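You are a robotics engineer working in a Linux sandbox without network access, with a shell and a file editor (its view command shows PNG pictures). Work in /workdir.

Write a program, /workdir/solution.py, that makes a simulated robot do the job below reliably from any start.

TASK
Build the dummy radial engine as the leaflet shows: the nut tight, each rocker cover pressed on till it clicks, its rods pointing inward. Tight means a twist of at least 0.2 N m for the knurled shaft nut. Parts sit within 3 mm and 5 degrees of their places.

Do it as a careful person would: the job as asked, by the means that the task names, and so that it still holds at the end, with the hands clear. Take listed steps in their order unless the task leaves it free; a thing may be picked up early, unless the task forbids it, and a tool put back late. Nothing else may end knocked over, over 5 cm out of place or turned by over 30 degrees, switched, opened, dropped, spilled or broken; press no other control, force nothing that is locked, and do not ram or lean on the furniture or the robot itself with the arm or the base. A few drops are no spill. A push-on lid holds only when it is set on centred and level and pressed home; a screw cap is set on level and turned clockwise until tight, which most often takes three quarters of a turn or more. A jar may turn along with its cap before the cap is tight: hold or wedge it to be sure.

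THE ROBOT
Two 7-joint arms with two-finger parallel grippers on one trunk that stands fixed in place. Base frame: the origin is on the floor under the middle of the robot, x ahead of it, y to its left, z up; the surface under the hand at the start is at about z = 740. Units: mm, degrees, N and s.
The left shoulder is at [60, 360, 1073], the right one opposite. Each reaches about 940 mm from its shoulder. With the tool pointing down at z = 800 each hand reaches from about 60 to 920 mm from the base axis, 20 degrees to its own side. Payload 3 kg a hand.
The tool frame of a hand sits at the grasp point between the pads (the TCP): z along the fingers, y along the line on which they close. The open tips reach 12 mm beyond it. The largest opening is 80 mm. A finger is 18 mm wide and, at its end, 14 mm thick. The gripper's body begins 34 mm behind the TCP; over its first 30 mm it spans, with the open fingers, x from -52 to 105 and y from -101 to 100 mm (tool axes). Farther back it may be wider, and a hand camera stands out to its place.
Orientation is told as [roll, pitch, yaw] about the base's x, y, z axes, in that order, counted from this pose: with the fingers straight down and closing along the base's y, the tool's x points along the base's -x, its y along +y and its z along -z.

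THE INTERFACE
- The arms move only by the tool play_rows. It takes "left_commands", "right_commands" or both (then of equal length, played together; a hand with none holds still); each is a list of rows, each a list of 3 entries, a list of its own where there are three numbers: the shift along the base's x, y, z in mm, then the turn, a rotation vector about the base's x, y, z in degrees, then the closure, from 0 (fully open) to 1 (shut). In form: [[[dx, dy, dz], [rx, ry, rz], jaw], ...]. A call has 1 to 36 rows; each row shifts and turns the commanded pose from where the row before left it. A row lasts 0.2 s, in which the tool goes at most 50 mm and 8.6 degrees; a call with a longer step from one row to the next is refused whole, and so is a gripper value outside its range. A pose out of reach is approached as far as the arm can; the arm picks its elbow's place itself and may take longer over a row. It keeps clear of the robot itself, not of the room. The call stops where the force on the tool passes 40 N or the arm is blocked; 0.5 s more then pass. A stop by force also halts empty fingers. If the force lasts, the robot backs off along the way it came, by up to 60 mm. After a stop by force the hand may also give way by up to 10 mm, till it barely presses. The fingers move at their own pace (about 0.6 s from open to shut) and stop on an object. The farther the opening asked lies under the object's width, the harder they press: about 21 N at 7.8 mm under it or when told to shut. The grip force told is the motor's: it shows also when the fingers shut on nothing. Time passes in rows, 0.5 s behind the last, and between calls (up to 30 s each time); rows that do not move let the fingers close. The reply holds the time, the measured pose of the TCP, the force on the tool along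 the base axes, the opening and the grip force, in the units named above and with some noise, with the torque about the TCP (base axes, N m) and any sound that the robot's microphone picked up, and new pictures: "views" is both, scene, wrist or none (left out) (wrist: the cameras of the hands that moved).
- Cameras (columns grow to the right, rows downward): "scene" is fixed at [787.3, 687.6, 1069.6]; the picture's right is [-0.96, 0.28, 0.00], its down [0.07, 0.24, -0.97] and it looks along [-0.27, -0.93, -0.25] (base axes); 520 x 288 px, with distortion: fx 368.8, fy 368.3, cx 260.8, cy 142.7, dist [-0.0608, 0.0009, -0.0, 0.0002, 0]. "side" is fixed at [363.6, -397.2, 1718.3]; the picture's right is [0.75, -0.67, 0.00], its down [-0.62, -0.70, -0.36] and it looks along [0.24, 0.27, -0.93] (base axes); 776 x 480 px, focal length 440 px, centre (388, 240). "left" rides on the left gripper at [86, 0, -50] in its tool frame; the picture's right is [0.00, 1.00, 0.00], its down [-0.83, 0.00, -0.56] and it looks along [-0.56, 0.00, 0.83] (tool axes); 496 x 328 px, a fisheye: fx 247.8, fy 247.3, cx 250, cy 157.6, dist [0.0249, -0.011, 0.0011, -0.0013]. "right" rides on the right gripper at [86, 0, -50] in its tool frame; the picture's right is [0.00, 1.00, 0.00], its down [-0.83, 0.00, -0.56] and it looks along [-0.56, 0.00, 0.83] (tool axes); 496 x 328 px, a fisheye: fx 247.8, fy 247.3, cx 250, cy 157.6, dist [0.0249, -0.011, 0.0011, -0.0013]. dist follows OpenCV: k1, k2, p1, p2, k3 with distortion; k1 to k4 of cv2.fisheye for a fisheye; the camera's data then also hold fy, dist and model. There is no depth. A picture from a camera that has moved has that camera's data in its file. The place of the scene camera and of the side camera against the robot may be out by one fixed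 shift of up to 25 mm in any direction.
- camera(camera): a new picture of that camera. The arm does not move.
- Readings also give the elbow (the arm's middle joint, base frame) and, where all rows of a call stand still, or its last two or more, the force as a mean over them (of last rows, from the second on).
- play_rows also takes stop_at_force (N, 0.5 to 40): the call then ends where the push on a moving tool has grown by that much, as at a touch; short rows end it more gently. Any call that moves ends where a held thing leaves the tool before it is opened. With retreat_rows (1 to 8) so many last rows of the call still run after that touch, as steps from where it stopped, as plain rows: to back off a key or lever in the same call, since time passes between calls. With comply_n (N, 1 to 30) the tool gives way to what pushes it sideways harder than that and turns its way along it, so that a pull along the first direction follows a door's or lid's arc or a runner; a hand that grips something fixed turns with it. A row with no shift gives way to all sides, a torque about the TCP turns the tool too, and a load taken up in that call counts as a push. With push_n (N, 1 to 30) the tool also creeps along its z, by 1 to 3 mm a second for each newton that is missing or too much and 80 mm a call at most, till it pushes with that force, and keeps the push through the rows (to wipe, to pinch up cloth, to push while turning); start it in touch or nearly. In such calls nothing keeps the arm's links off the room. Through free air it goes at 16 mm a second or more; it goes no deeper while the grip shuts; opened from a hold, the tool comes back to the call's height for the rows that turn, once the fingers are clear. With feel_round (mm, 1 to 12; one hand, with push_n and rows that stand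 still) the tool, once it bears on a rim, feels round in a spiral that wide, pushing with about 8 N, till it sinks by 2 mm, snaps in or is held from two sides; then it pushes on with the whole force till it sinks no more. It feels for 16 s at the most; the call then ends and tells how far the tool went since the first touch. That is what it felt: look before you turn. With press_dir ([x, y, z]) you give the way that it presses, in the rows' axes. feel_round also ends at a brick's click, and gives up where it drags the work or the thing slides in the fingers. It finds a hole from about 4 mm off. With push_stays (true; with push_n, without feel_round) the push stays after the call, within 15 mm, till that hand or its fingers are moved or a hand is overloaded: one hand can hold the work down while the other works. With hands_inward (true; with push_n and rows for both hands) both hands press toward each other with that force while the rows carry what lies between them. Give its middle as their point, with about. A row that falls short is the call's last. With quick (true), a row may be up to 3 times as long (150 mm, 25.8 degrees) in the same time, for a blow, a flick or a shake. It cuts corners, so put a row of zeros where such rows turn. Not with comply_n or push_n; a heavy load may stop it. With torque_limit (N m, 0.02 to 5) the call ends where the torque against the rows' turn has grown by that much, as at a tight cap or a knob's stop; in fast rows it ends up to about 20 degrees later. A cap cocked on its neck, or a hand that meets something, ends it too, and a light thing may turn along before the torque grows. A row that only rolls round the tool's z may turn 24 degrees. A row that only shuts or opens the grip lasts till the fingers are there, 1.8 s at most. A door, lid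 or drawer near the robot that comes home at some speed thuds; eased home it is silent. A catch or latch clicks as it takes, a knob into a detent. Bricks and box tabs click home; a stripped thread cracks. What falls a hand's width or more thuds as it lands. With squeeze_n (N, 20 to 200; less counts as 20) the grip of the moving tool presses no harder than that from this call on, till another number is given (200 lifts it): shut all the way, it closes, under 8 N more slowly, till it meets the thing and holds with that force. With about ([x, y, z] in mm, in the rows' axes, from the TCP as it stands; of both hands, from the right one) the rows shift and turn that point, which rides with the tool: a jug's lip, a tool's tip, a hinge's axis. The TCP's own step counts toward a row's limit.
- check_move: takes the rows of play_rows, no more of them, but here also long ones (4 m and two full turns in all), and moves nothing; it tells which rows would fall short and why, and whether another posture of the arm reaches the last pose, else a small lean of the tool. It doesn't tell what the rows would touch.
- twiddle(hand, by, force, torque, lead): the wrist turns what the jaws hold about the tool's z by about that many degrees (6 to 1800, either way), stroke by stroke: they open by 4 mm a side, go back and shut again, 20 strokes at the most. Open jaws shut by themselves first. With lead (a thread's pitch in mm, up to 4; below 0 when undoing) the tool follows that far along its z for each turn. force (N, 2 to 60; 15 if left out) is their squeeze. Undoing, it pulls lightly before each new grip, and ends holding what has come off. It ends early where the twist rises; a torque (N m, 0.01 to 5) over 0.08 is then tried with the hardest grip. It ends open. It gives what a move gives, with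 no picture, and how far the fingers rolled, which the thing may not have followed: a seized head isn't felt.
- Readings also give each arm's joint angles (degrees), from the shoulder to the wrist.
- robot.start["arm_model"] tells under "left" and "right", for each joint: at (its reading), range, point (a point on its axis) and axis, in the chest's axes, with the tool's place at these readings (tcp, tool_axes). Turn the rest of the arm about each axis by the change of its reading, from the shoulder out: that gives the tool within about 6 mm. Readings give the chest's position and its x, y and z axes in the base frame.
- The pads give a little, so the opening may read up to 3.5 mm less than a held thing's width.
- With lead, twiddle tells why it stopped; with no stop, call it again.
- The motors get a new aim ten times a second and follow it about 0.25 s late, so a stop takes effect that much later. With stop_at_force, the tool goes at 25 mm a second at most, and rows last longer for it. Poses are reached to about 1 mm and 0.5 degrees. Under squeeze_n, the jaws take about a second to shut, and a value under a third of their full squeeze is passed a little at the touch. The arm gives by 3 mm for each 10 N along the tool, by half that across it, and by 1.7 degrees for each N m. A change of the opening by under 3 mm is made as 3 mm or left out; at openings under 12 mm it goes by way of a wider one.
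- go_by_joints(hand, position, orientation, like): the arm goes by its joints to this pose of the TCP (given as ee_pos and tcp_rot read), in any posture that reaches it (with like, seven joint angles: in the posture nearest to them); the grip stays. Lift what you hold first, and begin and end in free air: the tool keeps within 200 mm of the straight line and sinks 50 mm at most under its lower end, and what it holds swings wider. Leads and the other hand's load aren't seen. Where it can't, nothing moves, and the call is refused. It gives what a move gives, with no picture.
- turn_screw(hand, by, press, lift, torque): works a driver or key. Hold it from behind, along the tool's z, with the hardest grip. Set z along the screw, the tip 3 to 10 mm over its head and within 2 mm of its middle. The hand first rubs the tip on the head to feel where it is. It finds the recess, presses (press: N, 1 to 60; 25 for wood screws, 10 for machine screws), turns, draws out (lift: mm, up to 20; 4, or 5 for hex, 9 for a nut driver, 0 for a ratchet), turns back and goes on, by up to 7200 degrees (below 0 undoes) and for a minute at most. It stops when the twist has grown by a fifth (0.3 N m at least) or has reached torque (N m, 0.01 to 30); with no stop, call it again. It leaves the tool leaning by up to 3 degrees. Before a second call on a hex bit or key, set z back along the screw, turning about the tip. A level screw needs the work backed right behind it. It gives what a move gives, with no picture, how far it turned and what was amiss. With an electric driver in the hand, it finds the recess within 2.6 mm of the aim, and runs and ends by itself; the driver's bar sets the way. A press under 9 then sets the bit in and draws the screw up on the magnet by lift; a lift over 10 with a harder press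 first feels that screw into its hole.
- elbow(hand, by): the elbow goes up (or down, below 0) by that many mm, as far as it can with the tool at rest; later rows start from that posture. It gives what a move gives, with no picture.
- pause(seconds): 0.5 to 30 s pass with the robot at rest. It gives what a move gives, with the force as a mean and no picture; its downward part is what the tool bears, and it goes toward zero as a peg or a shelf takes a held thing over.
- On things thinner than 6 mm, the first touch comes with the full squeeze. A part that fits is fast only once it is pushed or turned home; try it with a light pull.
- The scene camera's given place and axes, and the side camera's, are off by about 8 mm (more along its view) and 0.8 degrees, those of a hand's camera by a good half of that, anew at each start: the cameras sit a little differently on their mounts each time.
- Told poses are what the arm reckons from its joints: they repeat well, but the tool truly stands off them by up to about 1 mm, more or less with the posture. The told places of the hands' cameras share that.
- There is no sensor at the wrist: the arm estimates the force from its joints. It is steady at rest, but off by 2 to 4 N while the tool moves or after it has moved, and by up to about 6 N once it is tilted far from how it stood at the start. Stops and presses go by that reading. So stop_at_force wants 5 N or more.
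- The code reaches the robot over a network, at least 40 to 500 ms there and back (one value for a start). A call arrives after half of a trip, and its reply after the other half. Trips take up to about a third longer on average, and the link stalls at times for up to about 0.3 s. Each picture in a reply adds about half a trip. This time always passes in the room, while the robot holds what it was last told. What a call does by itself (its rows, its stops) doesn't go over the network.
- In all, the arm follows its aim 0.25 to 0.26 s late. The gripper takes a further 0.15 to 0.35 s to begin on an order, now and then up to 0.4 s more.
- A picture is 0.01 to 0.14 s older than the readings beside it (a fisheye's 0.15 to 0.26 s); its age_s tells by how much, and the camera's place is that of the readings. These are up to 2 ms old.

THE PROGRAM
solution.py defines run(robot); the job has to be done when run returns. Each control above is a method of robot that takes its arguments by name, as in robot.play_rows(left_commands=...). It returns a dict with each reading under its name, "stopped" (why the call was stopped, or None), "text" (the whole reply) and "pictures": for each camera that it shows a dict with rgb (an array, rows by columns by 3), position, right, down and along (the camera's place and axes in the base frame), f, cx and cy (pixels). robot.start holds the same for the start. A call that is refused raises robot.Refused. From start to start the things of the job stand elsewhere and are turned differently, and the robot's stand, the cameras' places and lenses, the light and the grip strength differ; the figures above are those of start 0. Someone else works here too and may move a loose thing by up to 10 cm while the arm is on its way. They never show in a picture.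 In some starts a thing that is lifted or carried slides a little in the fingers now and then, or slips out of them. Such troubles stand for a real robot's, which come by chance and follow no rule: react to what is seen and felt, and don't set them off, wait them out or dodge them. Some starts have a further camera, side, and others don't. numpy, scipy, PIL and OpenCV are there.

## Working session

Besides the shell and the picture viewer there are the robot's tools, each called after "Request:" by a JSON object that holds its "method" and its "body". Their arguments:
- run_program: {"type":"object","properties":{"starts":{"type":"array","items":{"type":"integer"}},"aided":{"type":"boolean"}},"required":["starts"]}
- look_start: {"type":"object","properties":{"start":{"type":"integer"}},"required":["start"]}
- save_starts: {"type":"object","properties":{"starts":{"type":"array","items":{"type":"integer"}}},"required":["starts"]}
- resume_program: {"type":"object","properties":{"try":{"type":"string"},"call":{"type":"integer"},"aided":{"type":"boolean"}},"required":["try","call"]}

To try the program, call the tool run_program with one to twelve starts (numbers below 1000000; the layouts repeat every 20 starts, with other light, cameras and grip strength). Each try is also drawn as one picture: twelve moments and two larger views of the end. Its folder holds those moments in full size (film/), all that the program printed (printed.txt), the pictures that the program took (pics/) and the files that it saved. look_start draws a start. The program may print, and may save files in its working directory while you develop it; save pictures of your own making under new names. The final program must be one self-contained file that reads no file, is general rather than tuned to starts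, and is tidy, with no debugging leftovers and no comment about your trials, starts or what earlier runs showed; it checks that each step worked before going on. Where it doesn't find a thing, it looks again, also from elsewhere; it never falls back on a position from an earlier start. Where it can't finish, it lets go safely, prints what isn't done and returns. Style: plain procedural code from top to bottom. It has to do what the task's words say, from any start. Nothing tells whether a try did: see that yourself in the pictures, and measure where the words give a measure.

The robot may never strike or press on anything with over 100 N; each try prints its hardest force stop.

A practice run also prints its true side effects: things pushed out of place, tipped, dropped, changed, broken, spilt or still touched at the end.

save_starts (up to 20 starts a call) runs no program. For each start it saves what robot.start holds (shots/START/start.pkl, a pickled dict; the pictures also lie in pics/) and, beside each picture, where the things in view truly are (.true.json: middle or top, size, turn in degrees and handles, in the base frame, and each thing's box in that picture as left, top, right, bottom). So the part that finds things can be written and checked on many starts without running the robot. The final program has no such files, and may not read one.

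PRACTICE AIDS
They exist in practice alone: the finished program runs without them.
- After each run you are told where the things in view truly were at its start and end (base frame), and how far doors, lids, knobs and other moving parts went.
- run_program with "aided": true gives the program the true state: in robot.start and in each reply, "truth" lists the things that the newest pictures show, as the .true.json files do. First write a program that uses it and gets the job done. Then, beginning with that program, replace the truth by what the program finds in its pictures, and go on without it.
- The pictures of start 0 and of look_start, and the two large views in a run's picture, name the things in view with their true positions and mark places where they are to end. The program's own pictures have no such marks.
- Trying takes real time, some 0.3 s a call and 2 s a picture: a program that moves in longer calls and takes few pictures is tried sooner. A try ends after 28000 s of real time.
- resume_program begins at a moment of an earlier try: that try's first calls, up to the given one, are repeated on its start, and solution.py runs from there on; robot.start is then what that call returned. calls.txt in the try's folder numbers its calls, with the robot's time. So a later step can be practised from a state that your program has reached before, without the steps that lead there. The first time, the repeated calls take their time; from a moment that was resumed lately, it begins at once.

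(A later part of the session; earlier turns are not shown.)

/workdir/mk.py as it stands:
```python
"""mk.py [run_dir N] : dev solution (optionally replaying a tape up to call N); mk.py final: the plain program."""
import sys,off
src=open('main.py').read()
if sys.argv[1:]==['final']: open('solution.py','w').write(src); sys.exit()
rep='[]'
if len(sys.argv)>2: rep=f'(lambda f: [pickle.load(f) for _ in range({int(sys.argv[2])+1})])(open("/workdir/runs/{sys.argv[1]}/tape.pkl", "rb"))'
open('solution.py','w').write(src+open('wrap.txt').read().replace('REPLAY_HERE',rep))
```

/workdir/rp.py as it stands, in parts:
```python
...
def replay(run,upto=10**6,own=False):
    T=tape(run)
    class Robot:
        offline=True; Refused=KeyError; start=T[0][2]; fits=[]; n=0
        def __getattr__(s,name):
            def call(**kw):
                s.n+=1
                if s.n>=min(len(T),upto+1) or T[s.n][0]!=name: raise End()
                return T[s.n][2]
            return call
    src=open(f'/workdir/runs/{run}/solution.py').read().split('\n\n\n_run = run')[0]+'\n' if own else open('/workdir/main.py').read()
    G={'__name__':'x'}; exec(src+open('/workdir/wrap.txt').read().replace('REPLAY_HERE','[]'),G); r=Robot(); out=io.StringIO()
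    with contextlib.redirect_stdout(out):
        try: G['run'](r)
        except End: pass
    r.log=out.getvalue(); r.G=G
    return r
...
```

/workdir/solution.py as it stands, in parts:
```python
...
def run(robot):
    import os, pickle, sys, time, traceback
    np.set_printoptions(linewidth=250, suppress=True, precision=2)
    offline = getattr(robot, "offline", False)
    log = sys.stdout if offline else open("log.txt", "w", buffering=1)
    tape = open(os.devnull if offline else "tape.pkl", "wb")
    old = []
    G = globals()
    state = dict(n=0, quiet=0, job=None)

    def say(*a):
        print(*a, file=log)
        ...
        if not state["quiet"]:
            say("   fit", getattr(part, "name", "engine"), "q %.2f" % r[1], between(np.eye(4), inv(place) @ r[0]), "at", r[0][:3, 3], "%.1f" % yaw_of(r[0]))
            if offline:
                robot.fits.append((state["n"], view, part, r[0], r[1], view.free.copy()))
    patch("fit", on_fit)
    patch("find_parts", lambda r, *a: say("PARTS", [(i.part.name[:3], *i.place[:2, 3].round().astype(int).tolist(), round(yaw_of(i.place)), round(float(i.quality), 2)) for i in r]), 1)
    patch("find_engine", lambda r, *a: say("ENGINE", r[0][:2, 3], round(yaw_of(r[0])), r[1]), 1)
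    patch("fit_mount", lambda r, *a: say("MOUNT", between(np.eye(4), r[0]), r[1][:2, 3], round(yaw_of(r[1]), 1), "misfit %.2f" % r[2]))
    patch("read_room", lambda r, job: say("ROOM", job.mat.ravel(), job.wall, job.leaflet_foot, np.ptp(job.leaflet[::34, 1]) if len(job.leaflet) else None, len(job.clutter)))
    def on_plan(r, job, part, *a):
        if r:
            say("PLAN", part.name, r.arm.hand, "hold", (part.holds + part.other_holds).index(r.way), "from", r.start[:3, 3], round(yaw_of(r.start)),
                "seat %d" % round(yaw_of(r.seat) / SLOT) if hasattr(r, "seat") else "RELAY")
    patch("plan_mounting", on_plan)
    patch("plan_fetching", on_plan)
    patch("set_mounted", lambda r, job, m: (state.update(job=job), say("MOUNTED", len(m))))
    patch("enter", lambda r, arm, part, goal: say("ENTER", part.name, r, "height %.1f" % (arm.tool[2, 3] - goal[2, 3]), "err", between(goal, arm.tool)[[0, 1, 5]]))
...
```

Request:
{"method": "run_program", "body": {"starts": [0,5,3,19]}}

```text
start 0: the program crashed; ended at 61 s after 27 calls; force stops 0; side effects: none; picture: runs/018_start0/film.png
truly, at the start (base frame, mm): engine backplate middle [628.0, -132.0, 787.0], turned -88.0 degrees; finned cylinder middle [462.0, -94.0, 755.0], turned 29.0 degrees; finned cylinder middle [545.0, 14.0, 755.0], turned 9.0 degrees; finned cylinder middle [405.0, -21.0, 755.0], turned 4.0 degrees; finned cylinder middle [680.0, 66.0, 755.0], turned 38.0 degrees; finned cylinder middle [439.0, 104.0, 755.0], turned -25.0 degrees; finned cylinder middle [556.0, 73.0, 755.0], turned -1.0 degrees; finned cylinder middle [438.0, 189.0, 755.0], turned 33.0 degrees; crankcase front middle [820.0, 111.0, 754.0], turned -86.0 degrees; ignition ring middle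 [708.0, -403.0, 744.0], turned -173.0 degrees; gear housing middle [709.0, 182.0, 752.0], turned -98.0 degrees; rocker cover middle [401.0, -198.0, 746.0], turned -16.0 degrees; rocker cover middle [683.0, -298.0, 746.0], turned -9.0 degrees; rocker cover middle [516.0, -281.0, 746.0], turned 20.0 degrees; rocker cover middle [603.0, -329.0, 746.0], turned 3.0 degrees; rocker cover middle [416.0, -290.0, 746.0], turned 0.0 degrees
truly, at the end (base frame, mm): engine backplate middle [628.0, -132.0, 787.0], turned -88.0 degrees; finned cylinder middle [462.0, -94.0, 755.0], turned 29.0 degrees; finned cylinder middle [545.0, 14.0, 755.0], turned 9.0 degrees; finned cylinder middle [405.0, -21.0, 755.0], turned 4.0 degrees; finned cylinder middle [680.0, 66.0, 755.0], turned 38.0 degrees; finned cylinder middle [439.0, 104.0, 755.0], turned -25.0 degrees; finned cylinder middle [556.0, 73.0, 755.0], turned -1.0 degrees; finned cylinder middle [438.0, 189.0, 755.0], turned 33.0 degrees; crankcase front middle [820.0, 111.0, 754.0], turned -86.0 degrees; ignition ring middle [708.0, -403.0, 744.0], turned -173.0 degrees; gear housing middle [709.0, 182.0, 752.0], turned -98.0 degrees; rocker cover middle [401.0, -198.0, 746.0], turned -16.0 degrees; rocker cover middle [683.0, -298.0, 746.0], turned -9.0 degrees; rocker cover middle [516.0, -281.0, 746.0], turned 20.0 degrees; rocker cover middle [603.0, -329.0, 746.0], turned 3.0 degrees; rocker cover middle [416.0, -290.0, 746.0], turned 0.0 degrees
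p 79.9 0.0 F [-1.7, -0.8, -1.1] T 0.16   [4, -54, 0, 153, 0, 81, 4]
#17 37.0 rJ [506.1, -377.1, 923.6] [-0.1, 19.9, -0.1] op 79.9 0.0 F [1.5, -1.0, 1.4] T 0.05   [-1, 6, -1, 132, -1, 62, -1]
#18 38.7 r4 [505.9, -376.9, 923.8] [-0.1, 19.8, -0.1] op 79.9 0.0 F [1.7, -1.0, 1.3] T 0.04 PIC 
#19 41.1 rJ [720.0, -376.8, 938.6] [-0.2, 8.2, 0.0] op 79.9 0.0 F [1.1, 0.9, 0.5] T -0.15   [-1, 32, 0, 92, 0, 65, -1]
#20 42.7 r4 [720.1, -377.1, 938.6] [-0.2, 8.2, 0.0] op 79.9 0.1 F [1.5, 0.8, 0.0] T -0.15 PIC 
#21 45.1 rJ [719.6, -217.8, 938.1] [0.0, 8.1, -0.1] op 79.9 0.1 F [0.8, 1.1, 0.3] T -0.02   [12, 34, 0, 87, 2, 66, 11]
#22 47.6 r4 [720.1, -216.8, 938.2] [0.0, 8.1, -0.1] op 79.9 0.0 F [1.4, 0.3, -1.5] T -0.04 PIC 
#23 50.0 rJ [505.3, -216.8, 923.3] [-0.1, 20.0, 0.2] op 79.9 0.1 F [1.0, -2.0, -1.7] T -0.09   [13, 9, 3, 128, 5, 62, 13]
#24 51.6 r4 [505.6, -217.0, 923.2] [-0.1, 20.1, 0.2] op 79.9 0.0 F [0.9, -2.1, -1.8] T -0.1 PIC 
ROOM [ 382. -504.  736.  246.] -590.0 796.24 238.41066271897301 664
ENGINE [ 627.96 -130.74] 3 0.8367554286288645
#25 55.6 rJ [330.0, -340.0, 1140.6] [0.0, -0.1, 0.1] op 79.9 0.1 F [1.6, 0.4, 0.7] T -0.17   [4, -54, 0, 153, 0, 81, 4]
#26 59.2 lJ [618.1, -60.5, 914.3] [-0.1, 0.1, 0.1] op 79.9 0.1 F [-1.7, -2.2, 2.9] T 0.21   [36, 36, 1, 90, -1, 54, 38]
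#27 60.9 l4 [618.3, -61.1, 904.9] [-0.2, 0.0, 0.1] op 79.9 0.1 F [-0.5, -1.6, 1.2] T -0.05 PIC 
   fit engine q 0.86 [ 0.55 -0.72 -0.53 -0.07  0.32 -0.41] at [ 628.54 -131.44  739.47] 2.2
Traceback (most recent call last):
  File "solution.py", line 1217, in run
    _run(Proxy())
    ~~~~^^^^^^^^^
  File "solution.py", line 1130, in run
    look_over(job)
    ~~~~~~~~~^^^^^
  File "solution.py", line 1106, in look_over
    calibrate(job, arm)
    ~~~~~~~~~^^^^^^^^^^
  File "solution.py", line 883, in calibrate
    view.plate, quality = fit(view, PLATE, job.plate, (14, 14, 8, 0, 0, 4), (3, 3, 3, 1, 1, 2))
                          ~~~^^^^^^^^^^^^^^^^^^^^^^^^^^^^^^^^^^^^^^^^^^^^^^^^^^^^^^^^^^^^^^^^^^
  File "solution.py", line 1188, in g
    after(r, *a, **k)
    ~~~~~^^^^^^^^^^^^
  File "solution.py", line 1196, in on_fit
    robot.fits.append((state["n"], view, part, r[0], r[1], view.free.copy()))
    ^^^^^^^^^^^^^^^^^
AttributeError: 'function' object has no attribute 'append'

start 5: the program crashed; ended at 65 s after 27 calls; force stops 0; side effects: none; picture: runs/018_start5/film.png
truly, at the start (base frame, mm): engine backplate middle [563.0, -87.0, 787.0], turned -90.0 degrees; finned cylinder middle [395.0, 6.0, 755.0], turned 19.0 degrees; finned cylinder middle [409.0, -58.0, 755.0], turned -5.0 degrees; finned cylinder middle [396.0, 109.0, 755.0], turned 3.0 degrees; finned cylinder middle [573.0, 95.0, 755.0], turned 2.0 degrees; finned cylinder middle [369.0, 165.0, 755.0], turned -3.0 degrees; finned cylinder middle [462.0, 170.0, 755.0], turned -11.0 degrees; finned cylinder middle [395.0, 242.0, 755.0], turned 22.0 degrees; crankcase front middle [724.0, 125.0, 754.0], turned 156.0 degrees; ignition ring middle [357.0, -135.0, 744.0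], turned -85.0 degrees; gear housing middle [581.0, 240.0, 752.0], turned 120.0 degrees; rocker cover middle [355.0, -221.0, 746.0], turned -29.0 degrees; rocker cover middle [585.0, -265.0, 746.0], turned -12.0 degrees; rocker cover middle [381.0, -289.0, 746.0], turned 22.0 degrees; rocker cover middle [508.0, -276.0, 746.0], turned -24.0 degrees; rocker cover middle [399.0, -349.0, 746.0], turned 0.0 degrees
truly, at the end (base frame, mm): engine backplate middle [563.0, -87.0, 787.0], turned -90.0 degrees; finned cylinder middle [395.0, 6.0, 755.0], turned 19.0 degrees; finned cylinder middle [409.0, -58.0, 755.0], turned -5.0 degrees; finned cylinder middle [396.0, 109.0, 755.0], turned 3.0 degrees; finned cylinder middle [573.0, 95.0, 755.0], turned 2.0 degrees; finned cylinder middle [369.0, 165.0, 755.0], turned -3.0 degrees; finned cylinder middle [462.0, 170.0, 755.0], turned -11.0 degrees; finned cylinder middle [395.0, 242.0, 755.0], turned 22.0 degrees; crankcase front middle [724.0, 125.0, 754.0], turned 156.0 degrees; ignition ring middle [357.0, -135.0, 744.0], turned -85.0 degrees; gear housing middle [581.0, 240.0, 752.0], turned 120.0 degrees; rocker cover middle [355.0, -221.0, 746.0], turned -29.0 degrees; rocker cover middle [585.0, -265.0, 746.0], turned -12.0 degrees; rocker cover middle [381.0, -289.0, 746.0], turned 22.0 degrees; rocker cover middle [508.0, -276.0, 746.0], turned -24.0 degrees; rocker cover middle [399.0, -349.0, 746.0], turned 0.0 degrees
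.2, 0.0] op 80.0 0.0 F [0.1, -1.1, 0.3] T 0.03   [4, -54, 0, 153, 0, 81, 4]
#17 39.3 rJ [450.1, -328.8, 923.3] [0.1, 19.9, 0.0] op 80.0 0.1 F [-1.5, 0.2, 1.8] T 0.05   [4, -2, 0, 143, 2, 59, 3]
#18 41.1 r4 [449.8, -329.0, 923.4] [0.1, 19.8, 0.0] op 80.0 0.1 F [-1.2, -0.2, 1.5] T 0.02 PIC 
#19 43.5 rJ [664.5, -328.8, 938.2] [-0.1, 8.1, -0.1] op 80.0 0.0 F [-1.8, 0.1, 0.4] T 0.05   [4, 22, -1, 107, 1, 59, 2]
#20 45.3 r4 [664.0, -328.7, 938.4] [-0.1, 8.0, 0.0] op 80.0 0.1 F [-1.7, 0.3, 0.4] T 0.06 PIC 
#21 48.0 rJ [664.8, -169.3, 938.7] [-0.1, 8.0, -0.1] op 80.0 0.1 F [-2.2, 0.8, 1.1] T 0.0   [17, 27, 0, 100, 2, 61, 16]
#22 50.5 r4 [664.2, -168.6, 938.6] [-0.1, 8.0, -0.1] op 80.0 0.0 F [-4.9, -0.2, 0.3] T 0.0 PIC 
#23 53.0 rJ [449.1, -169.4, 923.8] [-0.1, 19.7, 0.1] op 80.0 0.1 F [-3.3, 1.5, -0.3] T 0.09   [19, 3, 4, 136, 8, 59, 18]
#24 54.7 r4 [449.6, -169.3, 923.8] [-0.1, 19.8, 0.1] op 80.0 0.0 F [-3.1, 1.5, -0.1] T 0.1 PIC 
ROOM [ 326. -460.  684.  302.] -546.0 713.36 260.43405006737623 654
ENGINE [557.96 -91.78] 52 0.8359729052268601
#25 58.7 rJ [329.9, -340.1, 1139.8] [-0.1, -0.2, 0.2] op 80.0 0.1 F [-2.5, 0.2, 0.2] T -0.02   [4, -55, 0, 153, 0, 81, 4]
#26 62.3 lJ [548.0, -22.4, 914.6] [0.3, -0.1, 0.0] op 80.0 0.0 F [-0.7, 0.2, 1.0] T -0.17   [36, 23, 2, 111, -2, 46, 39]
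#27 64.1 l4 [548.1, -22.5, 904.8] [0.2, -0.1, 0.0] op 80.0 0.0 F [-0.2, -1.6, 0.5] T 0.0 PIC 
   fit engine q 0.87 [ 9.84  4.18 -1.23 -0.15 -0.25 -0.69] at [560.81 -81.47 738.77] 50.9
Traceback (most recent call last):
  File "solution.py", line 1217, in run
    _run(Proxy())
    ~~~~^^^^^^^^^
  File "solution.py", line 1130, in run
    look_over(job)
    ~~~~~~~~~^^^^^
  File "solution.py", line 1106, in look_over
    calibrate(job, arm)
    ~~~~~~~~~^^^^^^^^^^
  File "solution.py", line 883, in calibrate
    view.plate, quality = fit(view, PLATE, job.plate, (14, 14, 8, 0, 0, 4), (3, 3, 3, 1, 1, 2))
                          ~~~^^^^^^^^^^^^^^^^^^^^^^^^^^^^^^^^^^^^^^^^^^^^^^^^^^^^^^^^^^^^^^^^^^
  File "solution.py", line 1188, in g
    after(r, *a, **k)
    ~~~~~^^^^^^^^^^^^
  File "solution.py", line 1196, in on_fit
    robot.fits.append((state["n"], view, part, r[0], r[1], view.free.copy()))
    ^^^^^^^^^^^^^^^^^
AttributeError: 'function' object has no attribute 'append'

start 3: the program crashed; ended at 53 s after 27 calls; force stops 0; side effects: none; picture: runs/018_start3/film.png
truly, at the start (base frame, mm): engine backplate middle [608.0, -133.0, 787.0], turned -99.0 degrees; finned cylinder middle [433.0, -116.0, 755.0], turned -15.0 degrees; finned cylinder middle [543.0, 26.0, 755.0], turned 1.0 degrees; finned cylinder middle [455.0, 30.0, 755.0], turned -3.0 degrees; finned cylinder middle [584.0, 86.0, 755.0], turned 7.0 degrees; finned cylinder middle [448.0, 114.0, 755.0], turned -3.0 degrees; finned cylinder middle [649.0, 154.0, 755.0], turned -4.0 degrees; finned cylinder middle [504.0, 224.0, 755.0], turned -20.0 degrees; crankcase front middle [674.0, 74.0, 754.0], turned -90.0 degrees; ignition ring middle [661.0, -526.0, 744.0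], turned 5.0 degrees; gear housing middle [679.0, 223.0, 752.0], turned 41.0 degrees; rocker cover middle [442.0, -247.0, 746.0], turned -9.0 degrees; rocker cover middle [612.0, -284.0, 746.0], turned 4.0 degrees; rocker cover middle [422.0, -316.0, 746.0], turned 31.0 degrees; rocker cover middle [511.0, -301.0, 746.0], turned -3.0 degrees; rocker cover middle [452.0, -396.0, 746.0], turned -5.0 degrees
truly, at the end (base frame, mm): engine backplate middle [608.0, -133.0, 787.0], turned -99.0 degrees; finned cylinder middle [433.0, -116.0, 755.0], turned -15.0 degrees; finned cylinder middle [543.0, 26.0, 755.0], turned 1.0 degrees; finned cylinder middle [455.0, 30.0, 755.0], turned -3.0 degrees; finned cylinder middle [584.0, 86.0, 755.0], turned 7.0 degrees; finned cylinder middle [448.0, 114.0, 755.0], turned -3.0 degrees; finned cylinder middle [649.0, 154.0, 755.0], turned -4.0 degrees; finned cylinder middle [504.0, 224.0, 755.0], turned -20.0 degrees; crankcase front middle [674.0, 74.0, 754.0], turned -90.0 degrees; ignition ring middle [661.0, -526.0, 744.0], turned 5.0 degrees; gear housing middle [679.0, 223.0, 752.0], turned 41.0 degrees; rocker cover middle [442.0, -247.0, 746.0], turned -9.0 degrees; rocker cover middle [612.0, -284.0, 746.0], turned 4.0 degrees; rocker cover middle [422.0, -316.0, 746.0], turned 31.0 degrees; rocker cover middle [511.0, -301.0, 746.0], turned -3.0 degrees; rocker cover middle [452.0, -396.0, 746.0], turned -5.0 degrees
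0.0 0.1 F [0.5, -0.3, 0.7] T -0.24   [4, -55, 0, 153, 0, 81, 4]
#17 33.2 rJ [498.1, -380.5, 923.3] [0.2, 20.1, 0.1] op 80.0 0.0 F [-0.4, 1.3, 2.9] T -0.07   [0, 5, -2, 133, -1, 62, -2]
#18 34.7 r4 [497.9, -380.2, 923.6] [0.1, 20.0, 0.1] op 80.0 0.1 F [-0.4, 1.8, 2.9] T -0.05 PIC 
#19 36.6 rJ [712.0, -379.9, 938.8] [0.1, 7.9, 0.1] op 80.0 0.0 F [-0.2, 0.3, 1.6] T 0.03   [0, 30, -2, 94, 1, 64, -2]
#20 38.1 r4 [711.7, -379.7, 938.8] [0.1, 7.8, 0.1] op 80.0 0.1 F [-0.8, 0.8, 1.3] T 0.06 PIC 
#21 39.3 rJ [712.0, -219.6, 938.4] [-0.1, 7.9, 0.0] op 80.0 0.1 F [-0.5, 0.7, 2.8] T -0.05   [10, 33, 2, 90, 0, 65, 12]
#22 40.7 r4 [711.9, -220.1, 938.3] [0.1, 7.9, 0.1] op 80.0 0.0 F [-0.7, -0.4, 2.2] T -0.04 PIC 
#23 42.8 rJ [497.2, -220.0, 923.5] [0.0, 19.7, 0.0] op 80.0 0.1 F [-0.1, 1.1, 0.8] T 0.08   [13, 8, 3, 130, 6, 62, 12]
#24 44.1 r4 [497.6, -219.9, 923.5] [0.0, 19.8, 0.0] op 80.0 0.0 F [0.4, 1.2, 0.5] T 0.09 PIC 
ROOM [ 374. -508.  740.  246.] -596.0 770.9599999999999 245.65388317612184 662
ENGINE [ 612.36 -132.71] 145 0.8315183727242342
#25 47.7 rJ [329.9, -339.7, 1140.2] [0.1, -0.2, -0.2] op 80.0 0.1 F [-0.6, -0.2, 1.9] T -0.16   [4, -55, 0, 153, 0, 81, 4]
#26 51.0 lJ [602.3, -63.3, 914.4] [0.0, 0.0, 0.1] op 80.0 0.1 F [-0.3, 0.1, 0.2] T -0.1   [37, 34, 1, 94, -1, 53, 38]
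#27 52.4 l4 [602.7, -63.0, 905.3] [0.0, 0.0, 0.1] op 80.0 0.1 F [0.1, -0.4, 0.4] T -0.11 PIC 
   fit engine q 0.88 [-1.93 -2.19 -4.11 -0.15 -0.04  0.09] at [ 615.19 -132.01  735.89] 145.5
Traceback (most recent call last):
  File "solution.py", line 1217, in run
    _run(Proxy())
    ~~~~^^^^^^^^^
  File "solution.py", line 1130, in run
    look_over(job)
    ~~~~~~~~~^^^^^
  File "solution.py", line 1106, in look_over
    calibrate(job, arm)
    ~~~~~~~~~^^^^^^^^^^
  File "solution.py", line 883, in calibrate
    view.plate, quality = fit(view, PLATE, job.plate, (14, 14, 8, 0, 0, 4), (3, 3, 3, 1, 1, 2))
                          ~~~^^^^^^^^^^^^^^^^^^^^^^^^^^^^^^^^^^^^^^^^^^^^^^^^^^^^^^^^^^^^^^^^^^
  File "solution.py", line 1188, in g
    after(r, *a, **k)
    ~~~~~^^^^^^^^^^^^
  File "solution.py", line 1196, in on_fit
    robot.fits.append((state["n"], view, part, r[0], r[1], view.free.copy()))
    ^^^^^^^^^^^^^^^^^
AttributeError: 'function' object has no attribute 'append'

start 19: the program crashed; ended at 57 s after 27 calls; force stops 0; side effects: none; picture: runs/018_start19/film.png
truly, at the start (base frame, mm): engine backplate middle [557.0, -86.0, 787.0], turned -84.0 degrees; finned cylinder middle [372.0, 25.0, 755.0], turned 4.0 degrees; finned cylinder middle [467.0, 69.0, 755.0], turned -19.0 degrees; finned cylinder middle [392.0, 135.0, 755.0], turned -4.0 degrees; finned cylinder middle [513.0, 131.0, 755.0], turned 7.0 degrees; finned cylinder middle [401.0, 197.0, 755.0], turned 8.0 degrees; finned cylinder middle [508.0, 237.0, 755.0], turned 27.0 degrees; finned cylinder middle [477.0, 307.0, 755.0], turned 1.0 degrees; crankcase front middle [635.0, 107.0, 754.0], turned 33.0 degrees; ignition ring middle [374.0, -94.0, 744.0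], turned -55.0 degrees; gear housing middle [620.0, 266.0, 752.0], turned -169.0 degrees; rocker cover middle [402.0, -205.0, 746.0], turned -37.0 degrees; rocker cover middle [547.0, -237.0, 746.0], turned 5.0 degrees; rocker cover middle [361.0, -286.0, 746.0], turned 10.0 degrees; rocker cover middle [458.0, -275.0, 746.0], turned -32.0 degrees; rocker cover middle [412.0, -344.0, 746.0], turned 8.0 degrees
truly, at the end (base frame, mm): engine backplate middle [635.0, -124.0, 787.0], turned -84.0 degrees; finned cylinder middle [372.0, 25.0, 755.0], turned 4.0 degrees; finned cylinder middle [467.0, 69.0, 755.0], turned -19.0 degrees; finned cylinder middle [392.0, 135.0, 755.0], turned -4.0 degrees; finned cylinder middle [513.0, 131.0, 755.0], turned 7.0 degrees; finned cylinder middle [401.0, 197.0, 755.0], turned 8.0 degrees; finned cylinder middle [508.0, 237.0, 755.0], turned 27.0 degrees; finned cylinder middle [477.0, 307.0, 755.0], turned 1.0 degrees; crankcase front middle [635.0, 107.0, 754.0], turned 33.0 degrees; ignition ring middle [374.0, -94.0, 744.0], turned -55.0 degrees; gear housing middle [620.0, 266.0, 752.0], turned -169.0 degrees; rocker cover middle [402.0, -205.0, 746.0], turned -37.0 degrees; rocker cover middle [547.0, -237.0, 746.0], turned 5.0 degrees; rocker cover middle [361.0, -286.0, 746.0], turned 10.0 degrees; rocker cover middle [458.0, -275.0, 746.0], turned -32.0 degrees; rocker cover middle [412.0, -344.0, 746.0], turned 8.0 degrees
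.6] [0.2, 0.0, -0.3] op 79.9 0.1 F [-2.4, 0.7, -0.7] T -0.2   [4, -55, 0, 153, 0, 81, 4]
#17 35.0 rJ [454.0, -328.9, 923.9] [-0.1, 20.1, 0.2] op 79.9 0.0 F [3.5, -0.7, -0.6] T 0.0   [4, -1, 0, 142, 1, 60, 3]
#18 36.6 r4 [453.8, -329.0, 923.8] [-0.1, 20.0, 0.2] op 79.9 0.0 F [3.5, -0.8, -0.6] T 0.0 PIC 
#19 38.9 rJ [668.6, -329.3, 938.1] [0.2, 8.2, 0.2] op 79.9 0.0 F [1.2, 2.3, 0.6] T 0.08   [4, 23, -1, 106, 1, 60, 2]
#20 40.5 r4 [668.3, -329.0, 938.2] [0.2, 8.1, 0.2] op 79.9 0.0 F [1.2, 2.0, 0.8] T 0.18 PIC 
#21 42.3 rJ [668.3, -168.6, 938.8] [0.1, 8.1, 0.2] op 79.9 0.1 F [2.1, 1.2, 1.4] T 0.07   [17, 28, 0, 98, 3, 62, 15]
#22 44.0 r4 [668.3, -168.7, 938.8] [0.2, 8.1, 0.2] op 79.9 0.0 F [2.0, -0.5, 1.4] T 0.0 PIC 
#23 46.2 rJ [453.0, -169.1, 924.2] [0.0, 20.0, -0.1] op 79.9 0.1 F [1.3, 1.2, 1.2] T 0.2   [19, 4, 4, 135, 9, 60, 18]
#24 47.9 r4 [453.4, -169.1, 924.1] [-0.1, 20.1, -0.1] op 79.9 0.1 F [1.4, 1.3, 1.1] T 0.2 PIC 
ROOM [ 330. -452.  686.  296.] -536.0 758.54 183.5558909829367 660
ENGINE [554.37 -84.56] -45 0.8341830964883132
#25 51.6 rJ [329.8, -340.1, 1140.1] [0.1, 0.2, 0.2] op 79.9 0.2 F [1.0, 0.9, 0.2] T 0.22   [4, -54, 0, 153, 0, 81, 4]
#26 55.0 lJ [544.4, -15.2, 914.5] [0.2, 0.1, -0.3] op 79.9 0.0 F [-2.2, 0.0, -0.9] T -0.06   [36, 22, 2, 113, -1, 45, 38]
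#27 56.6 l4 [544.3, -14.6, 905.1] [0.1, 0.0, -0.3] op 79.9 0.2 F [-1.3, -1.0, -0.5] T -0.05 PIC 
   fit engine q 0.14 [12.88 10.09 -5.3   0.03  0.06  3.22] at [570.6  -86.65 734.7 ] -42.2
Traceback (most recent call last):
  File "solution.py", line 1217, in run
    _run(Proxy())
    ~~~~^^^^^^^^^
  File "solution.py", line 1130, in run
    look_over(job)
    ~~~~~~~~~^^^^^
  File "solution.py", line 1106, in look_over
    calibrate(job, arm)
    ~~~~~~~~~^^^^^^^^^^
  File "solution.py", line 883, in calibrate
    view.plate, quality = fit(view, PLATE, job.plate, (14, 14, 8, 0, 0, 4), (3, 3, 3, 1, 1, 2))
                          ~~~^^^^^^^^^^^^^^^^^^^^^^^^^^^^^^^^^^^^^^^^^^^^^^^^^^^^^^^^^^^^^^^^^^
  File "solution.py", line 1188, in g
    after(r, *a, **k)
    ~~~~~^^^^^^^^^^^^
  File "solution.py", line 1196, in on_fit
    robot.fits.append((state["n"], view, part, r[0], r[1], view.free.copy()))
    ^^^^^^^^^^^^^^^^^
AttributeError: 'function' object has no attribute 'append'
```

```bash
cd /workdir && sed -i 's/offline = getattr(robot, "offline", False)/offline = type(robot).__name__ == "Taped"/; s/np.ptp(job.leaflet\[::34, 1\])/np.ptp(job.leaflet[job.leaflet[:, 2] == TABLE, 1])/' wrap.txt && sed -i 's/class Robot:/class Taped:/; s/r=Robot()/r=Taped()/' rp.py && sed -i 's/(14, 14, 8, 0, 0, 4)/(20, 20, 8, 0, 0, 3)/' src/d.py && python3 mk.py
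```

```text
(no output)
```

Request:
{"method": "run_program", "body": {"starts": [0,5,3,19]}}

```text
start 0: the program ran to its end; ended at 1068 s after 457 calls; force stops 1, the hardest at 40 N; side effects: none; picture: runs/019_start0/film.png
truly, at the start (base frame, mm): engine backplate middle [628.0, -132.0, 787.0], turned -88.0 degrees; finned cylinder middle [462.0, -94.0, 755.0], turned 29.0 degrees; finned cylinder middle [545.0, 14.0, 755.0], turned 9.0 degrees; finned cylinder middle [405.0, -21.0, 755.0], turned 4.0 degrees; finned cylinder middle [680.0, 66.0, 755.0], turned 38.0 degrees; finned cylinder middle [439.0, 104.0, 755.0], turned -25.0 degrees; finned cylinder middle [556.0, 73.0, 755.0], turned -1.0 degrees; finned cylinder middle [438.0, 189.0, 755.0], turned 33.0 degrees; crankcase front middle [820.0, 111.0, 754.0], turned -86.0 degrees; ignition ring middle [708.0, -403.0, 744.0], turned -173.0 degrees; gear housing middle [709.0, 182.0, 752.0], turned -98.0 degrees; rocker cover middle [401.0, -198.0, 746.0], turned -16.0 degrees; rocker cover middle [683.0, -298.0, 746.0], turned -9.0 degrees; rocker cover middle [516.0, -281.0, 746.0], turned 20.0 degrees; rocker cover middle [603.0, -329.0, 746.0], turned 3.0 degrees; rocker cover middle [416.0, -290.0, 746.0], turned 0.0 degrees
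truly, at the end (base frame, mm): engine backplate middle [629.0, -131.0, 787.0], turned -94.0 degrees; finned cylinder middle [672.0, -84.0, 775.0], turned 47.0 degrees; finned cylinder middle [574.0, -99.0, 775.0], turned 150.0 degrees; finned cylinder middle [692.0, -135.0, 775.0], turned -4.0 degrees; finned cylinder middle [611.0, -190.0, 775.0], turned -107.0 degrees; finned cylinder middle [665.0, -183.0, 775.0], turned -56.0 degrees; finned cylinder middle [571.0, -154.0, 775.0], turned -159.0 degrees; finned cylinder middle [620.0, -68.0, 775.0], turned 98.0 degrees; crankcase front middle [629.0, -130.0, 782.0], turned -24.0 degrees; ignition ring middle [629.0, -131.0, 786.0], turned -125.0 degrees; gear housing middle [629.0, -131.0, 808.0], turned -52.0 degrees; rocker cover middle [676.0, -80.0, 790.0], turned 47.0 degrees; rocker cover middle [609.0, -196.0, 790.0], turned -106.0 degrees; rocker cover middle [619.0, -63.0, 790.0], turned 98.0 degrees; rocker cover middle [569.0, -96.0, 790.0], turned 151.0 degrees; rocker cover middle [697.0, -136.0, 790.0], turned -5.0 degrees
#316 Looking again: the engine is not where it was
#457 [] 18

start 5: the program ran to its end; ended at 1017 s after 426 calls; force stops 0; side effects: none; picture: runs/019_start5/film.png
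truly, at the start (base frame, mm): engine backplate middle [563.0, -87.0, 787.0], turned -90.0 degrees; finned cylinder middle [395.0, 6.0, 755.0], turned 19.0 degrees; finned cylinder middle [409.0, -58.0, 755.0], turned -5.0 degrees; finned cylinder middle [396.0, 109.0, 755.0], turned 3.0 degrees; finned cylinder middle [573.0, 95.0, 755.0], turned 2.0 degrees; finned cylinder middle [369.0, 165.0, 755.0], turned -3.0 degrees; finned cylinder middle [462.0, 170.0, 755.0], turned -11.0 degrees; finned cylinder middle [395.0, 242.0, 755.0], turned 22.0 degrees; crankcase front middle [724.0, 125.0, 754.0], turned 156.0 degrees; ignition ring middle [357.0, -135.0, 744.0], turned -85.0 degrees; gear housing middle [581.0, 240.0, 752.0], turned 120.0 degrees; rocker cover middle [355.0, -221.0, 746.0], turned -29.0 degrees; rocker cover middle [585.0, -265.0, 746.0], turned -12.0 degrees; rocker cover middle [381.0, -289.0, 746.0], turned 22.0 degrees; rocker cover middle [508.0, -276.0, 746.0], turned -24.0 degrees; rocker cover middle [399.0, -349.0, 746.0], turned 0.0 degrees
truly, at the end (base frame, mm): engine backplate middle [563.0, -87.0, 787.0], turned -94.0 degrees; finned cylinder middle [598.0, -138.0, 775.0], turned -55.0 degrees; finned cylinder middle [553.0, -24.0, 775.0], turned 99.0 degrees; finned cylinder middle [508.0, -55.0, 775.0], turned 151.0 degrees; finned cylinder middle [505.0, -110.0, 775.0], turned -157.0 degrees; finned cylinder middle [545.0, -147.0, 775.0], turned -106.0 degrees; finned cylinder middle [605.0, -40.0, 775.0], turned 47.0 degrees; finned cylinder middle [626.0, -91.0, 775.0], turned -4.0 degrees; crankcase front middle [563.0, -86.0, 782.0], turned -156.0 degrees; ignition ring middle [562.0, -86.0, 786.0], turned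 -37.0 degrees; gear housing middle [563.0, -86.0, 808.0], turned 122.0 degrees; rocker cover middle [609.0, -36.0, 790.0], turned 48.0 degrees; rocker cover middle [543.0, -152.0, 790.0], turned -106.0 degrees; rocker cover middle [631.0, -91.0, 790.0], turned -5.0 degrees; rocker cover middle [601.0, -143.0, 790.0], turned -53.0 degrees; rocker cover middle [552.0, -19.0, 790.0], turned 99.0 degrees
#124 Looking again: the fingers did not close well on a cylinder
#426 [] 18

start 3: the program ran to its end; ended at 1555 s after 802 calls; force stops 58, the hardest at 46 N; side effects: none; picture: runs/019_start3/film.png
truly, at the start (base frame, mm): engine backplate middle [608.0, -133.0, 787.0], turned -99.0 degrees; finned cylinder middle [433.0, -116.0, 755.0], turned -15.0 degrees; finned cylinder middle [543.0, 26.0, 755.0], turned 1.0 degrees; finned cylinder middle [455.0, 30.0, 755.0], turned -3.0 degrees; finned cylinder middle [584.0, 86.0, 755.0], turned 7.0 degrees; finned cylinder middle [448.0, 114.0, 755.0], turned -3.0 degrees; finned cylinder middle [649.0, 154.0, 755.0], turned -4.0 degrees; finned cylinder middle [504.0, 224.0, 755.0], turned -20.0 degrees; crankcase front middle [674.0, 74.0, 754.0], turned -90.0 degrees; ignition ring middle [661.0, -526.0, 744.0], turned 5.0 degrees; gear housing middle [679.0, 223.0, 752.0], turned 41.0 degrees; rocker cover middle [442.0, -247.0, 746.0], turned -9.0 degrees; rocker cover middle [612.0, -284.0, 746.0], turned 4.0 degrees; rocker cover middle [422.0, -316.0, 746.0], turned 31.0 degrees; rocker cover middle [511.0, -301.0, 746.0], turned -3.0 degrees; rocker cover middle [452.0, -396.0, 746.0], turned -5.0 degrees
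truly, at the end (base frame, mm): engine backplate middle [604.0, -138.0, 787.0], turned -98.0 degrees; finned cylinder middle [649.0, -95.0, 775.0], turned 44.0 degrees; finned cylinder middle [411.0, 30.0, 755.0], turned 170.0 degrees; finned cylinder middle [667.0, -146.0, 775.0], turned -7.0 degrees; finned cylinder middle [420.0, 120.0, 751.0], turned 176.0 degrees; finned cylinder middle [599.0, -76.0, 775.0], turned 95.0 degrees; finned cylinder middle [448.0, 1.0, 753.0], turned 4.0 degrees; finned cylinder middle [434.0, 87.0, 755.0], turned 6.0 degrees; crankcase front middle [674.0, 74.0, 754.0], turned -90.0 degrees; ignition ring middle [661.0, -526.0, 744.0], turned 5.0 degrees; gear housing middle [679.0, 223.0, 752.0], turned 41.0 degrees; rocker cover middle [442.0, -247.0, 746.0], turned -9.0 degrees; rocker cover middle [612.0, -284.0, 746.0], turned 4.0 degrees; rocker cover middle [422.0, -316.0, 746.0], turned 31.0 degrees; rocker cover middle [511.0, -301.0, 746.0], turned -3.0 degrees; rocker cover middle [452.0, -396.0, 746.0], turned -5.0 degrees
#124 Looking again: the right arm found no way: it found no way there; nothing moved
#213 Looking again: the cylinder does not lie well in the fingers
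#239 Looking again: a cylinder is not where it was
#299 Looking again: the engine is not where it was
#443 Looking again: the right arm found no way: it found no way there; nothing moved
#593 Looking again: a cylinder is not where it was
#639 Looking again: a cylinder is not where it was
#689 Looking again: the fingers did not close well on a cylinder
#710 Looking again: a cylinder is not where it was
#731 Looking again: a cylinder is not where it was
#777 Looking again: a cylinder is not where it was
#798 Looking again: a cylinder is not where it was
#800 [] 2

start 19: the program ran to its end; ended at 1839 s after 884 calls; force stops 106, the hardest at 48 N; side effects: none; picture: runs/019_start19/film.png
truly, at the start (base frame, mm): engine backplate middle [557.0, -86.0, 787.0], turned -84.0 degrees; finned cylinder middle [372.0, 25.0, 755.0], turned 4.0 degrees; finned cylinder middle [467.0, 69.0, 755.0], turned -19.0 degrees; finned cylinder middle [392.0, 135.0, 755.0], turned -4.0 degrees; finned cylinder middle [513.0, 131.0, 755.0], turned 7.0 degrees; finned cylinder middle [401.0, 197.0, 755.0], turned 8.0 degrees; finned cylinder middle [508.0, 237.0, 755.0], turned 27.0 degrees; finned cylinder middle [477.0, 307.0, 755.0], turned 1.0 degrees; crankcase front middle [635.0, 107.0, 754.0], turned 33.0 degrees; ignition ring middle [374.0, -94.0, 744.0], turned -55.0 degrees; gear housing middle [620.0, 266.0, 752.0], turned -169.0 degrees; rocker cover middle [402.0, -205.0, 746.0], turned -37.0 degrees; rocker cover middle [547.0, -237.0, 746.0], turned 5.0 degrees; rocker cover middle [361.0, -286.0, 746.0], turned 10.0 degrees; rocker cover middle [458.0, -275.0, 746.0], turned -32.0 degrees; rocker cover middle [412.0, -344.0, 746.0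], turned 8.0 degrees
truly, at the end (base frame, mm): engine backplate middle [535.0, -83.0, 787.0], turned -109.0 degrees; finned cylinder middle [588.0, -49.0, 775.0], turned 33.0 degrees; finned cylinder middle [557.0, -142.0, 775.0], turned -70.0 degrees; finned cylinder middle [491.0, -40.0, 775.0], turned 136.0 degrees; finned cylinder middle [595.0, -103.0, 775.0], turned -19.0 degrees; finned cylinder middle [424.0, 98.0, 755.0], turned 0.0 degrees; finned cylinder middle [542.0, -20.0, 775.0], turned 84.0 degrees; finned cylinder middle [477.0, 307.0, 755.0], turned 1.0 degrees; crankcase front middle [635.0, 107.0, 754.0], turned 33.0 degrees; ignition ring middle [374.0, -94.0, 744.0], turned -55.0 degrees; gear housing middle [620.0, 266.0, 752.0], turned -169.0 degrees; rocker cover middle [402.0, -205.0, 746.0], turned -37.0 degrees; rocker cover middle [547.0, -237.0, 746.0], turned 5.0 degrees; rocker cover middle [361.0, -286.0, 746.0], turned 10.0 degrees; rocker cover middle [458.0, -275.0, 746.0], turned -32.0 degrees; rocker cover middle [412.0, -344.0, 746.0], turned 8.0 degrees
#265 Looking again: the cylinder slipped out of the fingers
#884 Traceback (most recent call last):
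  File "solution.py", line 1217, in run
    _run(Proxy())
    ~~~~^^^^^^^^^
  File "solution.py", line 1131, in run
    build(job)
    ~~~~~^^^^^
  File "solution.py", line 1119, in build
    raise RuntimeError(f"a {part.name} would not go on")
RuntimeError: a cylinder would not go on
```

```bash
cd /workdir; grep -v "^#" runs/019_start19/log.txt | cut -c1-170 | head -60; grep -m3 -B6 -A3 "STOP" runs/019_start19/log.txt | cut -c1-220
```

```text
MOUNTED 0
ROOM [ 330. -452.  686.  296.] -536.0 759.56 168.0 660
ENGINE [557.96 -87.32] -96 0.8326993151192603
   fit engine q 0.85 [ 1.56 -0.47  4.89  0.27 -0.23 -0.01] at [557.31 -88.81 744.89] -96.5
   fit engine q 0.83 [ 1.62 -1.39  4.47  0.1  -0.22 -0.02] at [556.4  -88.77 744.47] -96.5
   fit engine q 0.85 [-2.81 -2.29  4.49 -0.03 -0.18  0.01] at [556.   -84.27 744.49] -96.5
   fit engine q 0.85 [-3.49 -2.35  4.58  0.01 -0.12  0.01] at [556.02 -83.58 744.58] -96.5
   fit engine q 0.82 [-4.72  2.84  4.66  0.14  0.02  0.05] at [561.31 -82.95 744.66] -96.4
   fit engine q 0.86 [-4.48  2.5   4.61  0.08  0.13  0.04] at [560.95 -83.14 744.61] -96.4
MOUNT [ 2.94 -0.72  5.05  0.04 -0.09  0.27] [558.94 -85.91] -96.8 misfit 0.35
   fit engine q 0.87 [-1.28 -2.88 -4.71  0.4  -0.07 -0.32] at [556.23 -84.3  735.29] -97.1
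   fit engine q 0.83 [-1.84 -2.76 -4.78  0.37 -0.02 -0.18] at [556.42 -83.76 735.22] -96.9
   fit engine q 0.86 [ 1.93 -4.03 -4.85  0.06  0.22 -0.26] at [554.71 -87.35 735.15] -97.0
   fit engine q 0.82 [ 1.77 -4.22 -5.12  0.02  0.29 -0.13] at [554.55 -87.17 734.88] -96.9
   fit engine q 0.84 [ 3.28 -0.64 -5.09 -0.19 -0.01 -0.15] at [557.92 -89.09 734.91] -96.9
   fit engine q 0.87 [ 2.92 -0.31 -4.85 -0.23  0.07 -0.28] at [558.29 -88.78 735.15] -97.0
MOUNT [-3.17  4.45 -3.21  0.27  0.21 -0.14] [557.2  -86.42] -96.8 misfit 0.40
PARTS [('roc', 379, -283, 9, 1.0), ('gea', 621, 267, 0, 0.99), ('roc', 417, -216, -38, 0.99), ('roc', 430, -341, 7, 0.99), ('ign', 374, -94, 0, 0.99), ('roc', 619, -363, 
PLAN cylinder right hold 0 from [396.22  27.13 740.  ] 4 seat 3
   fit cylinder q 0.72 [-0.03  0.51  0.    0.    0.    0.17] at [396.16  27.64 740.  ] 4.2
   fit cylinder q 0.79 [ 0.03 -0.11 -0.27  0.03 -1.78  0.12] at [604.18 -13.28 848.93] 57.4
   fit engine q 0.88 [-0.07 -0.01 -0.08  0.04 -0.   -0.02] at [557.19 -86.35 739.92] -96.8
ENTER cylinder True height -0.2 err [0.25 0.08 0.  ]
   fit cylinder q 0.70 [ 0.1  -0.01 -0.92  0.33 -1.56 -0.46] at [603.97 -12.89 759.08] 57.1
MOUNTED 1
PLAN cylinder right hold 0 from [537.31 133.12 740.  ] 7 seat 2
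   fit cylinder q 0.77 [-0.17  0.54  0.    0.    0.    0.2 ] at [537.08 133.64 740.  ] 6.9
   fit cylinder q 0.77 [ 0.63 -0.17 -0.22  0.11 -1.85  0.2 ] at [644.28 -77.72 848.8 ] 6.2
   fit engine q 0.81 [ 0.5   0.47 -0.23 -0.08  0.06 -0.15] at [557.6  -86.9  739.77] -96.9
ENTER cylinder True height 0.2 err [ 0.55  0.32 -0.04]
   fit cylinder q 0.72 [-0.05  0.33  0.32 -0.25  0.02 -0.21] at [644.07 -77.59 760.32] 5.7
MOUNTED 2
PLAN cylinder right hold 0 from [489.95  62.02 740.  ] -19 seat 1
   fit cylinder q 0.71 [-0.78 -0.92  0.    0.    0.    0.66] at [488.92  61.4  740.  ] -18.2
   fit cylinder q 0.73 [ 0.94 -0.67  0.24 -0.07 -1.65 -0.01] at [ 618.63 -150.09  849.54] -45.4
   fit engine q 0.76 [-0.04 -0.37 -0.01 -0.07  0.09 -0.05] at [557.24 -86.81 739.99] -97.0
ENTER cylinder True height -0.2 err [0.18 0.05 0.02]
   fit cylinder q 0.70 [-0.27  0.6  -0.19 -0.08  0.32  0.59] at [ 618.44 -148.32  759.81] -44.9
MOUNTED 3
PLAN cylinder right hold 0 from [530.24 248.49 740.  ] 28 seat -3
   fit cylinder q 0.69 [-0.73 -0.3   0.    0.    0.   -0.43] at [529.74 247.88 740.  ] 27.4
   fit cylinder q 0.78 [ 0.36  0.49 -0.84  0.04 -1.62  0.12] at [528.84  -4.01 848.5 ] 109.0
   fit engine q 0.79 [-0.38 -0.3   0.13  0.    0.01  0.16] at [556.98 -86.4  740.13] -96.8
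ENTER cylinder True height -0.1 err [-0.25  0.1   0.11]
   fit cylinder q 0.71 [-0.64  0.2  -2.79  0.54 -2.46 -0.65] at [528.8   -4.77 757.21] 108.2
PLAN cylinder right hold 0 from [416.46 133.93 740.  ] -4 seat -3
   fit cylinder q 0.69 [-0.72 -0.75  0.    0.    0.   -0.16] at [415.69 133.23 740.  ] -4.4
   fit cylinder q 0.75 [ 1.08  0.19  0.35  0.02 -0.06  0.1 ] at [528.44  -3.48 849.85] 109.0
   fit engine q 0.72 [-0.4   0.24  0.15 -0.01 -0.02 -0.06] at [557.26 -86.03 740.15] -96.9
ENTER cylinder False height 24.3 err [2.77 1.33 0.16]
   fit cylinder q 0.45 [-4.82 -0.19  5.1  -0.88  0.08 -0.04] at [531.23  -8.97 789.64] 108.9
   fit cylinder q 0.65 [ 1.78  0.26  6.73 -0.11 -9.86 -0.03] at [528.67  -2.87 791.28] 108.9
   fit engine q 0.65 [ 0.35 -0.29  0.17 -0.1   0.07 -0.14] at [556.94 -86.35 740.17] -97.0
ENTER cylinder False height 25.9 err [2.57 1.44 0.35]
   fit cylinder q 0.72 [ 0.3   0.02  4.04  0.75 -6.76 -0.33] at [530.47  -2.59 790.19] 108.1
   fit engine q 0.71 [ 0.3  -1.24  0.07 -0.11  0.14 -1.13] at [555.67 -86.5  740.07] -98.1
ENTER cylinder False height 25.3 err [ 1.98 -0.35  0.05]
PLAN cylinder right hold 0 from [401.  48. 740.] 0 seat -3
   fit cylinder q 0.73 [-2.52 -0.13  0.    0.    0.   -0.38] at [398.48  47.87 740.  ] -0.4
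   fit cylinder q 0.71 [ 0.99  0.71 -0.28  0.21 -1.7  -0.02] at [528.47  -2.75 848.66] 107.7
#125 270.5 rJ [535.5, -24.1, 915.1] [-0.1, 0.0, -71.1] op 27.6 34.7 F [0.3, 1.0, 0.3] T -0.03   [37, 18, -2, 120, 1, 43, 106]
#126 272.3 r5 [535.8, -24.3, 865.5] [-0.1, 0.0, -71.1] op 27.6 35.2 F [0.6, -0.1, 1.3] T 0.11 PIC 
   fit cylinder q 0.75 [ 1.08  0.19  0.35  0.02 -0.06  0.1 ] at [528.44  -3.48 849.85] 109.0
   fit engine q 0.72 [-0.4   0.24  0.15 -0.01 -0.02 -0.06] at [557.26 -86.03 740.15] -96.9
#127 273.9 r1 [536.6, -25.0, 865.4] [-0.1, 0.0, -71.1] op 27.6 35.0 F [0.9, 0.3, -0.2] T 0.17  
#128 275.5 r4 [538.0, -24.5, 801.6] [0.2, 0.3, -71.1] op 27.6 34.5 F [-2.3, -8.0, 26.0] T 0.25  
#129 277.1 r6 [539.2, -23.2, 800.0] [0.2, 0.2, -71.1] op 27.6 34.5 F [-0.2, 1.8, -0.3] T 0.13  STOP stopped in row 4 (right hand): the force on the tool passed its limit at 42 N (the readings are from after the stop); th
ENTER cylinder False height 24.3 err [2.77 1.33 0.16]
#130 278.8 r4 [536.8, -25.3, 800.2] [-0.1, 0.0, -71.2] op 27.6 34.8 F [2.8, 0.9, 1.0] T 0.07 PIC 
   fit cylinder q 0.45 [-4.82 -0.19  5.1  -0.88  0.08 -0.04] at [531.23  -8.97 789.64] 108.9
   fit cylinder q 0.65 [ 1.78  0.26  6.73 -0.11 -9.86 -0.03] at [528.67  -2.87 791.28] 108.9
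   fit engine q 0.65 [ 0.35 -0.29  0.17 -0.1   0.07 -0.14] at [556.94 -86.35 740.17] -97.0
#131 280.8 r2 [537.0, -25.1, 802.9] [0.2, -9.7, -71.3] op 27.6 34.5 F [0.5, -0.4, 6.6] T 0.05  
#132 281.9 r1 [537.9, -24.0, 800.1] [0.5, -8.9, -71.1] op 27.8 35.2 F [-2.8, -6.0, 25.2] T 0.22  
#133 283.6 r6 [539.1, -23.2, 798.8] [0.5, -8.9, -71.1] op 27.6 34.7 F [-0.4, 0.6, 6.8] T 0.04  STOP stopped in row 5 (right hand): the force on the tool passed its limit at 43 N (the readings are from after the stop); th
ENTER cylinder False height 25.9 err [2.57 1.44 0.35]
#134 285.2 r4 [537.9, -23.6, 799.0] [0.3, -9.8, -71.7] op 27.6 35.2 F [2.4, 1.5, 8.0] T -0.04 PIC 
   fit cylinder q 0.72 [ 0.3   0.02  4.04  0.75 -6.76 -0.33] at [530.47  -2.59 790.19] 108.1
   fit engine q 0.71 [ 0.3  -1.24  0.07 -0.11  0.14 -1.13] at [555.67 -86.5  740.07] -98.1
#135 286.9 r1 [536.9, -22.9, 801.1] [0.9, -16.2, -72.5] op 27.6 34.7 F [3.5, -1.1, 17.9] T -0.12  
#136 287.9 r1 [537.0, -22.6, 797.0] [0.8, -16.0, -72.4] op 27.8 35.4 F [-3.1, -6.3, 36.9] T 0.08  
#137 289.1 r6 [538.2, -23.9, 796.7] [0.8, -16.6, -72.3] op 27.8 35.1 F [0.1, -0.8, 6.7] T 0.06  STOP stopped in row 2 (right hand): the force on the tool passed its limit at 42 N (the readings are from after the stop); t
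ENTER cylinder False height 25.3 err [ 1.98 -0.35  0.05]
#138 291.4 r5 [538.0, -24.0, 914.7] [0.8, -16.6, -72.4] op 27.6 35.1 F [0.6, -0.4, 1.3] T 0.06  
#139 298.1 rJ [419.8, 47.5, 915.1] [0.1, 0.1, 179.8] op 27.6 35.4 F [0.3, 0.8, -0.8] T 0.12   [45, 12, 4, 128, -2, 40, -130]
```

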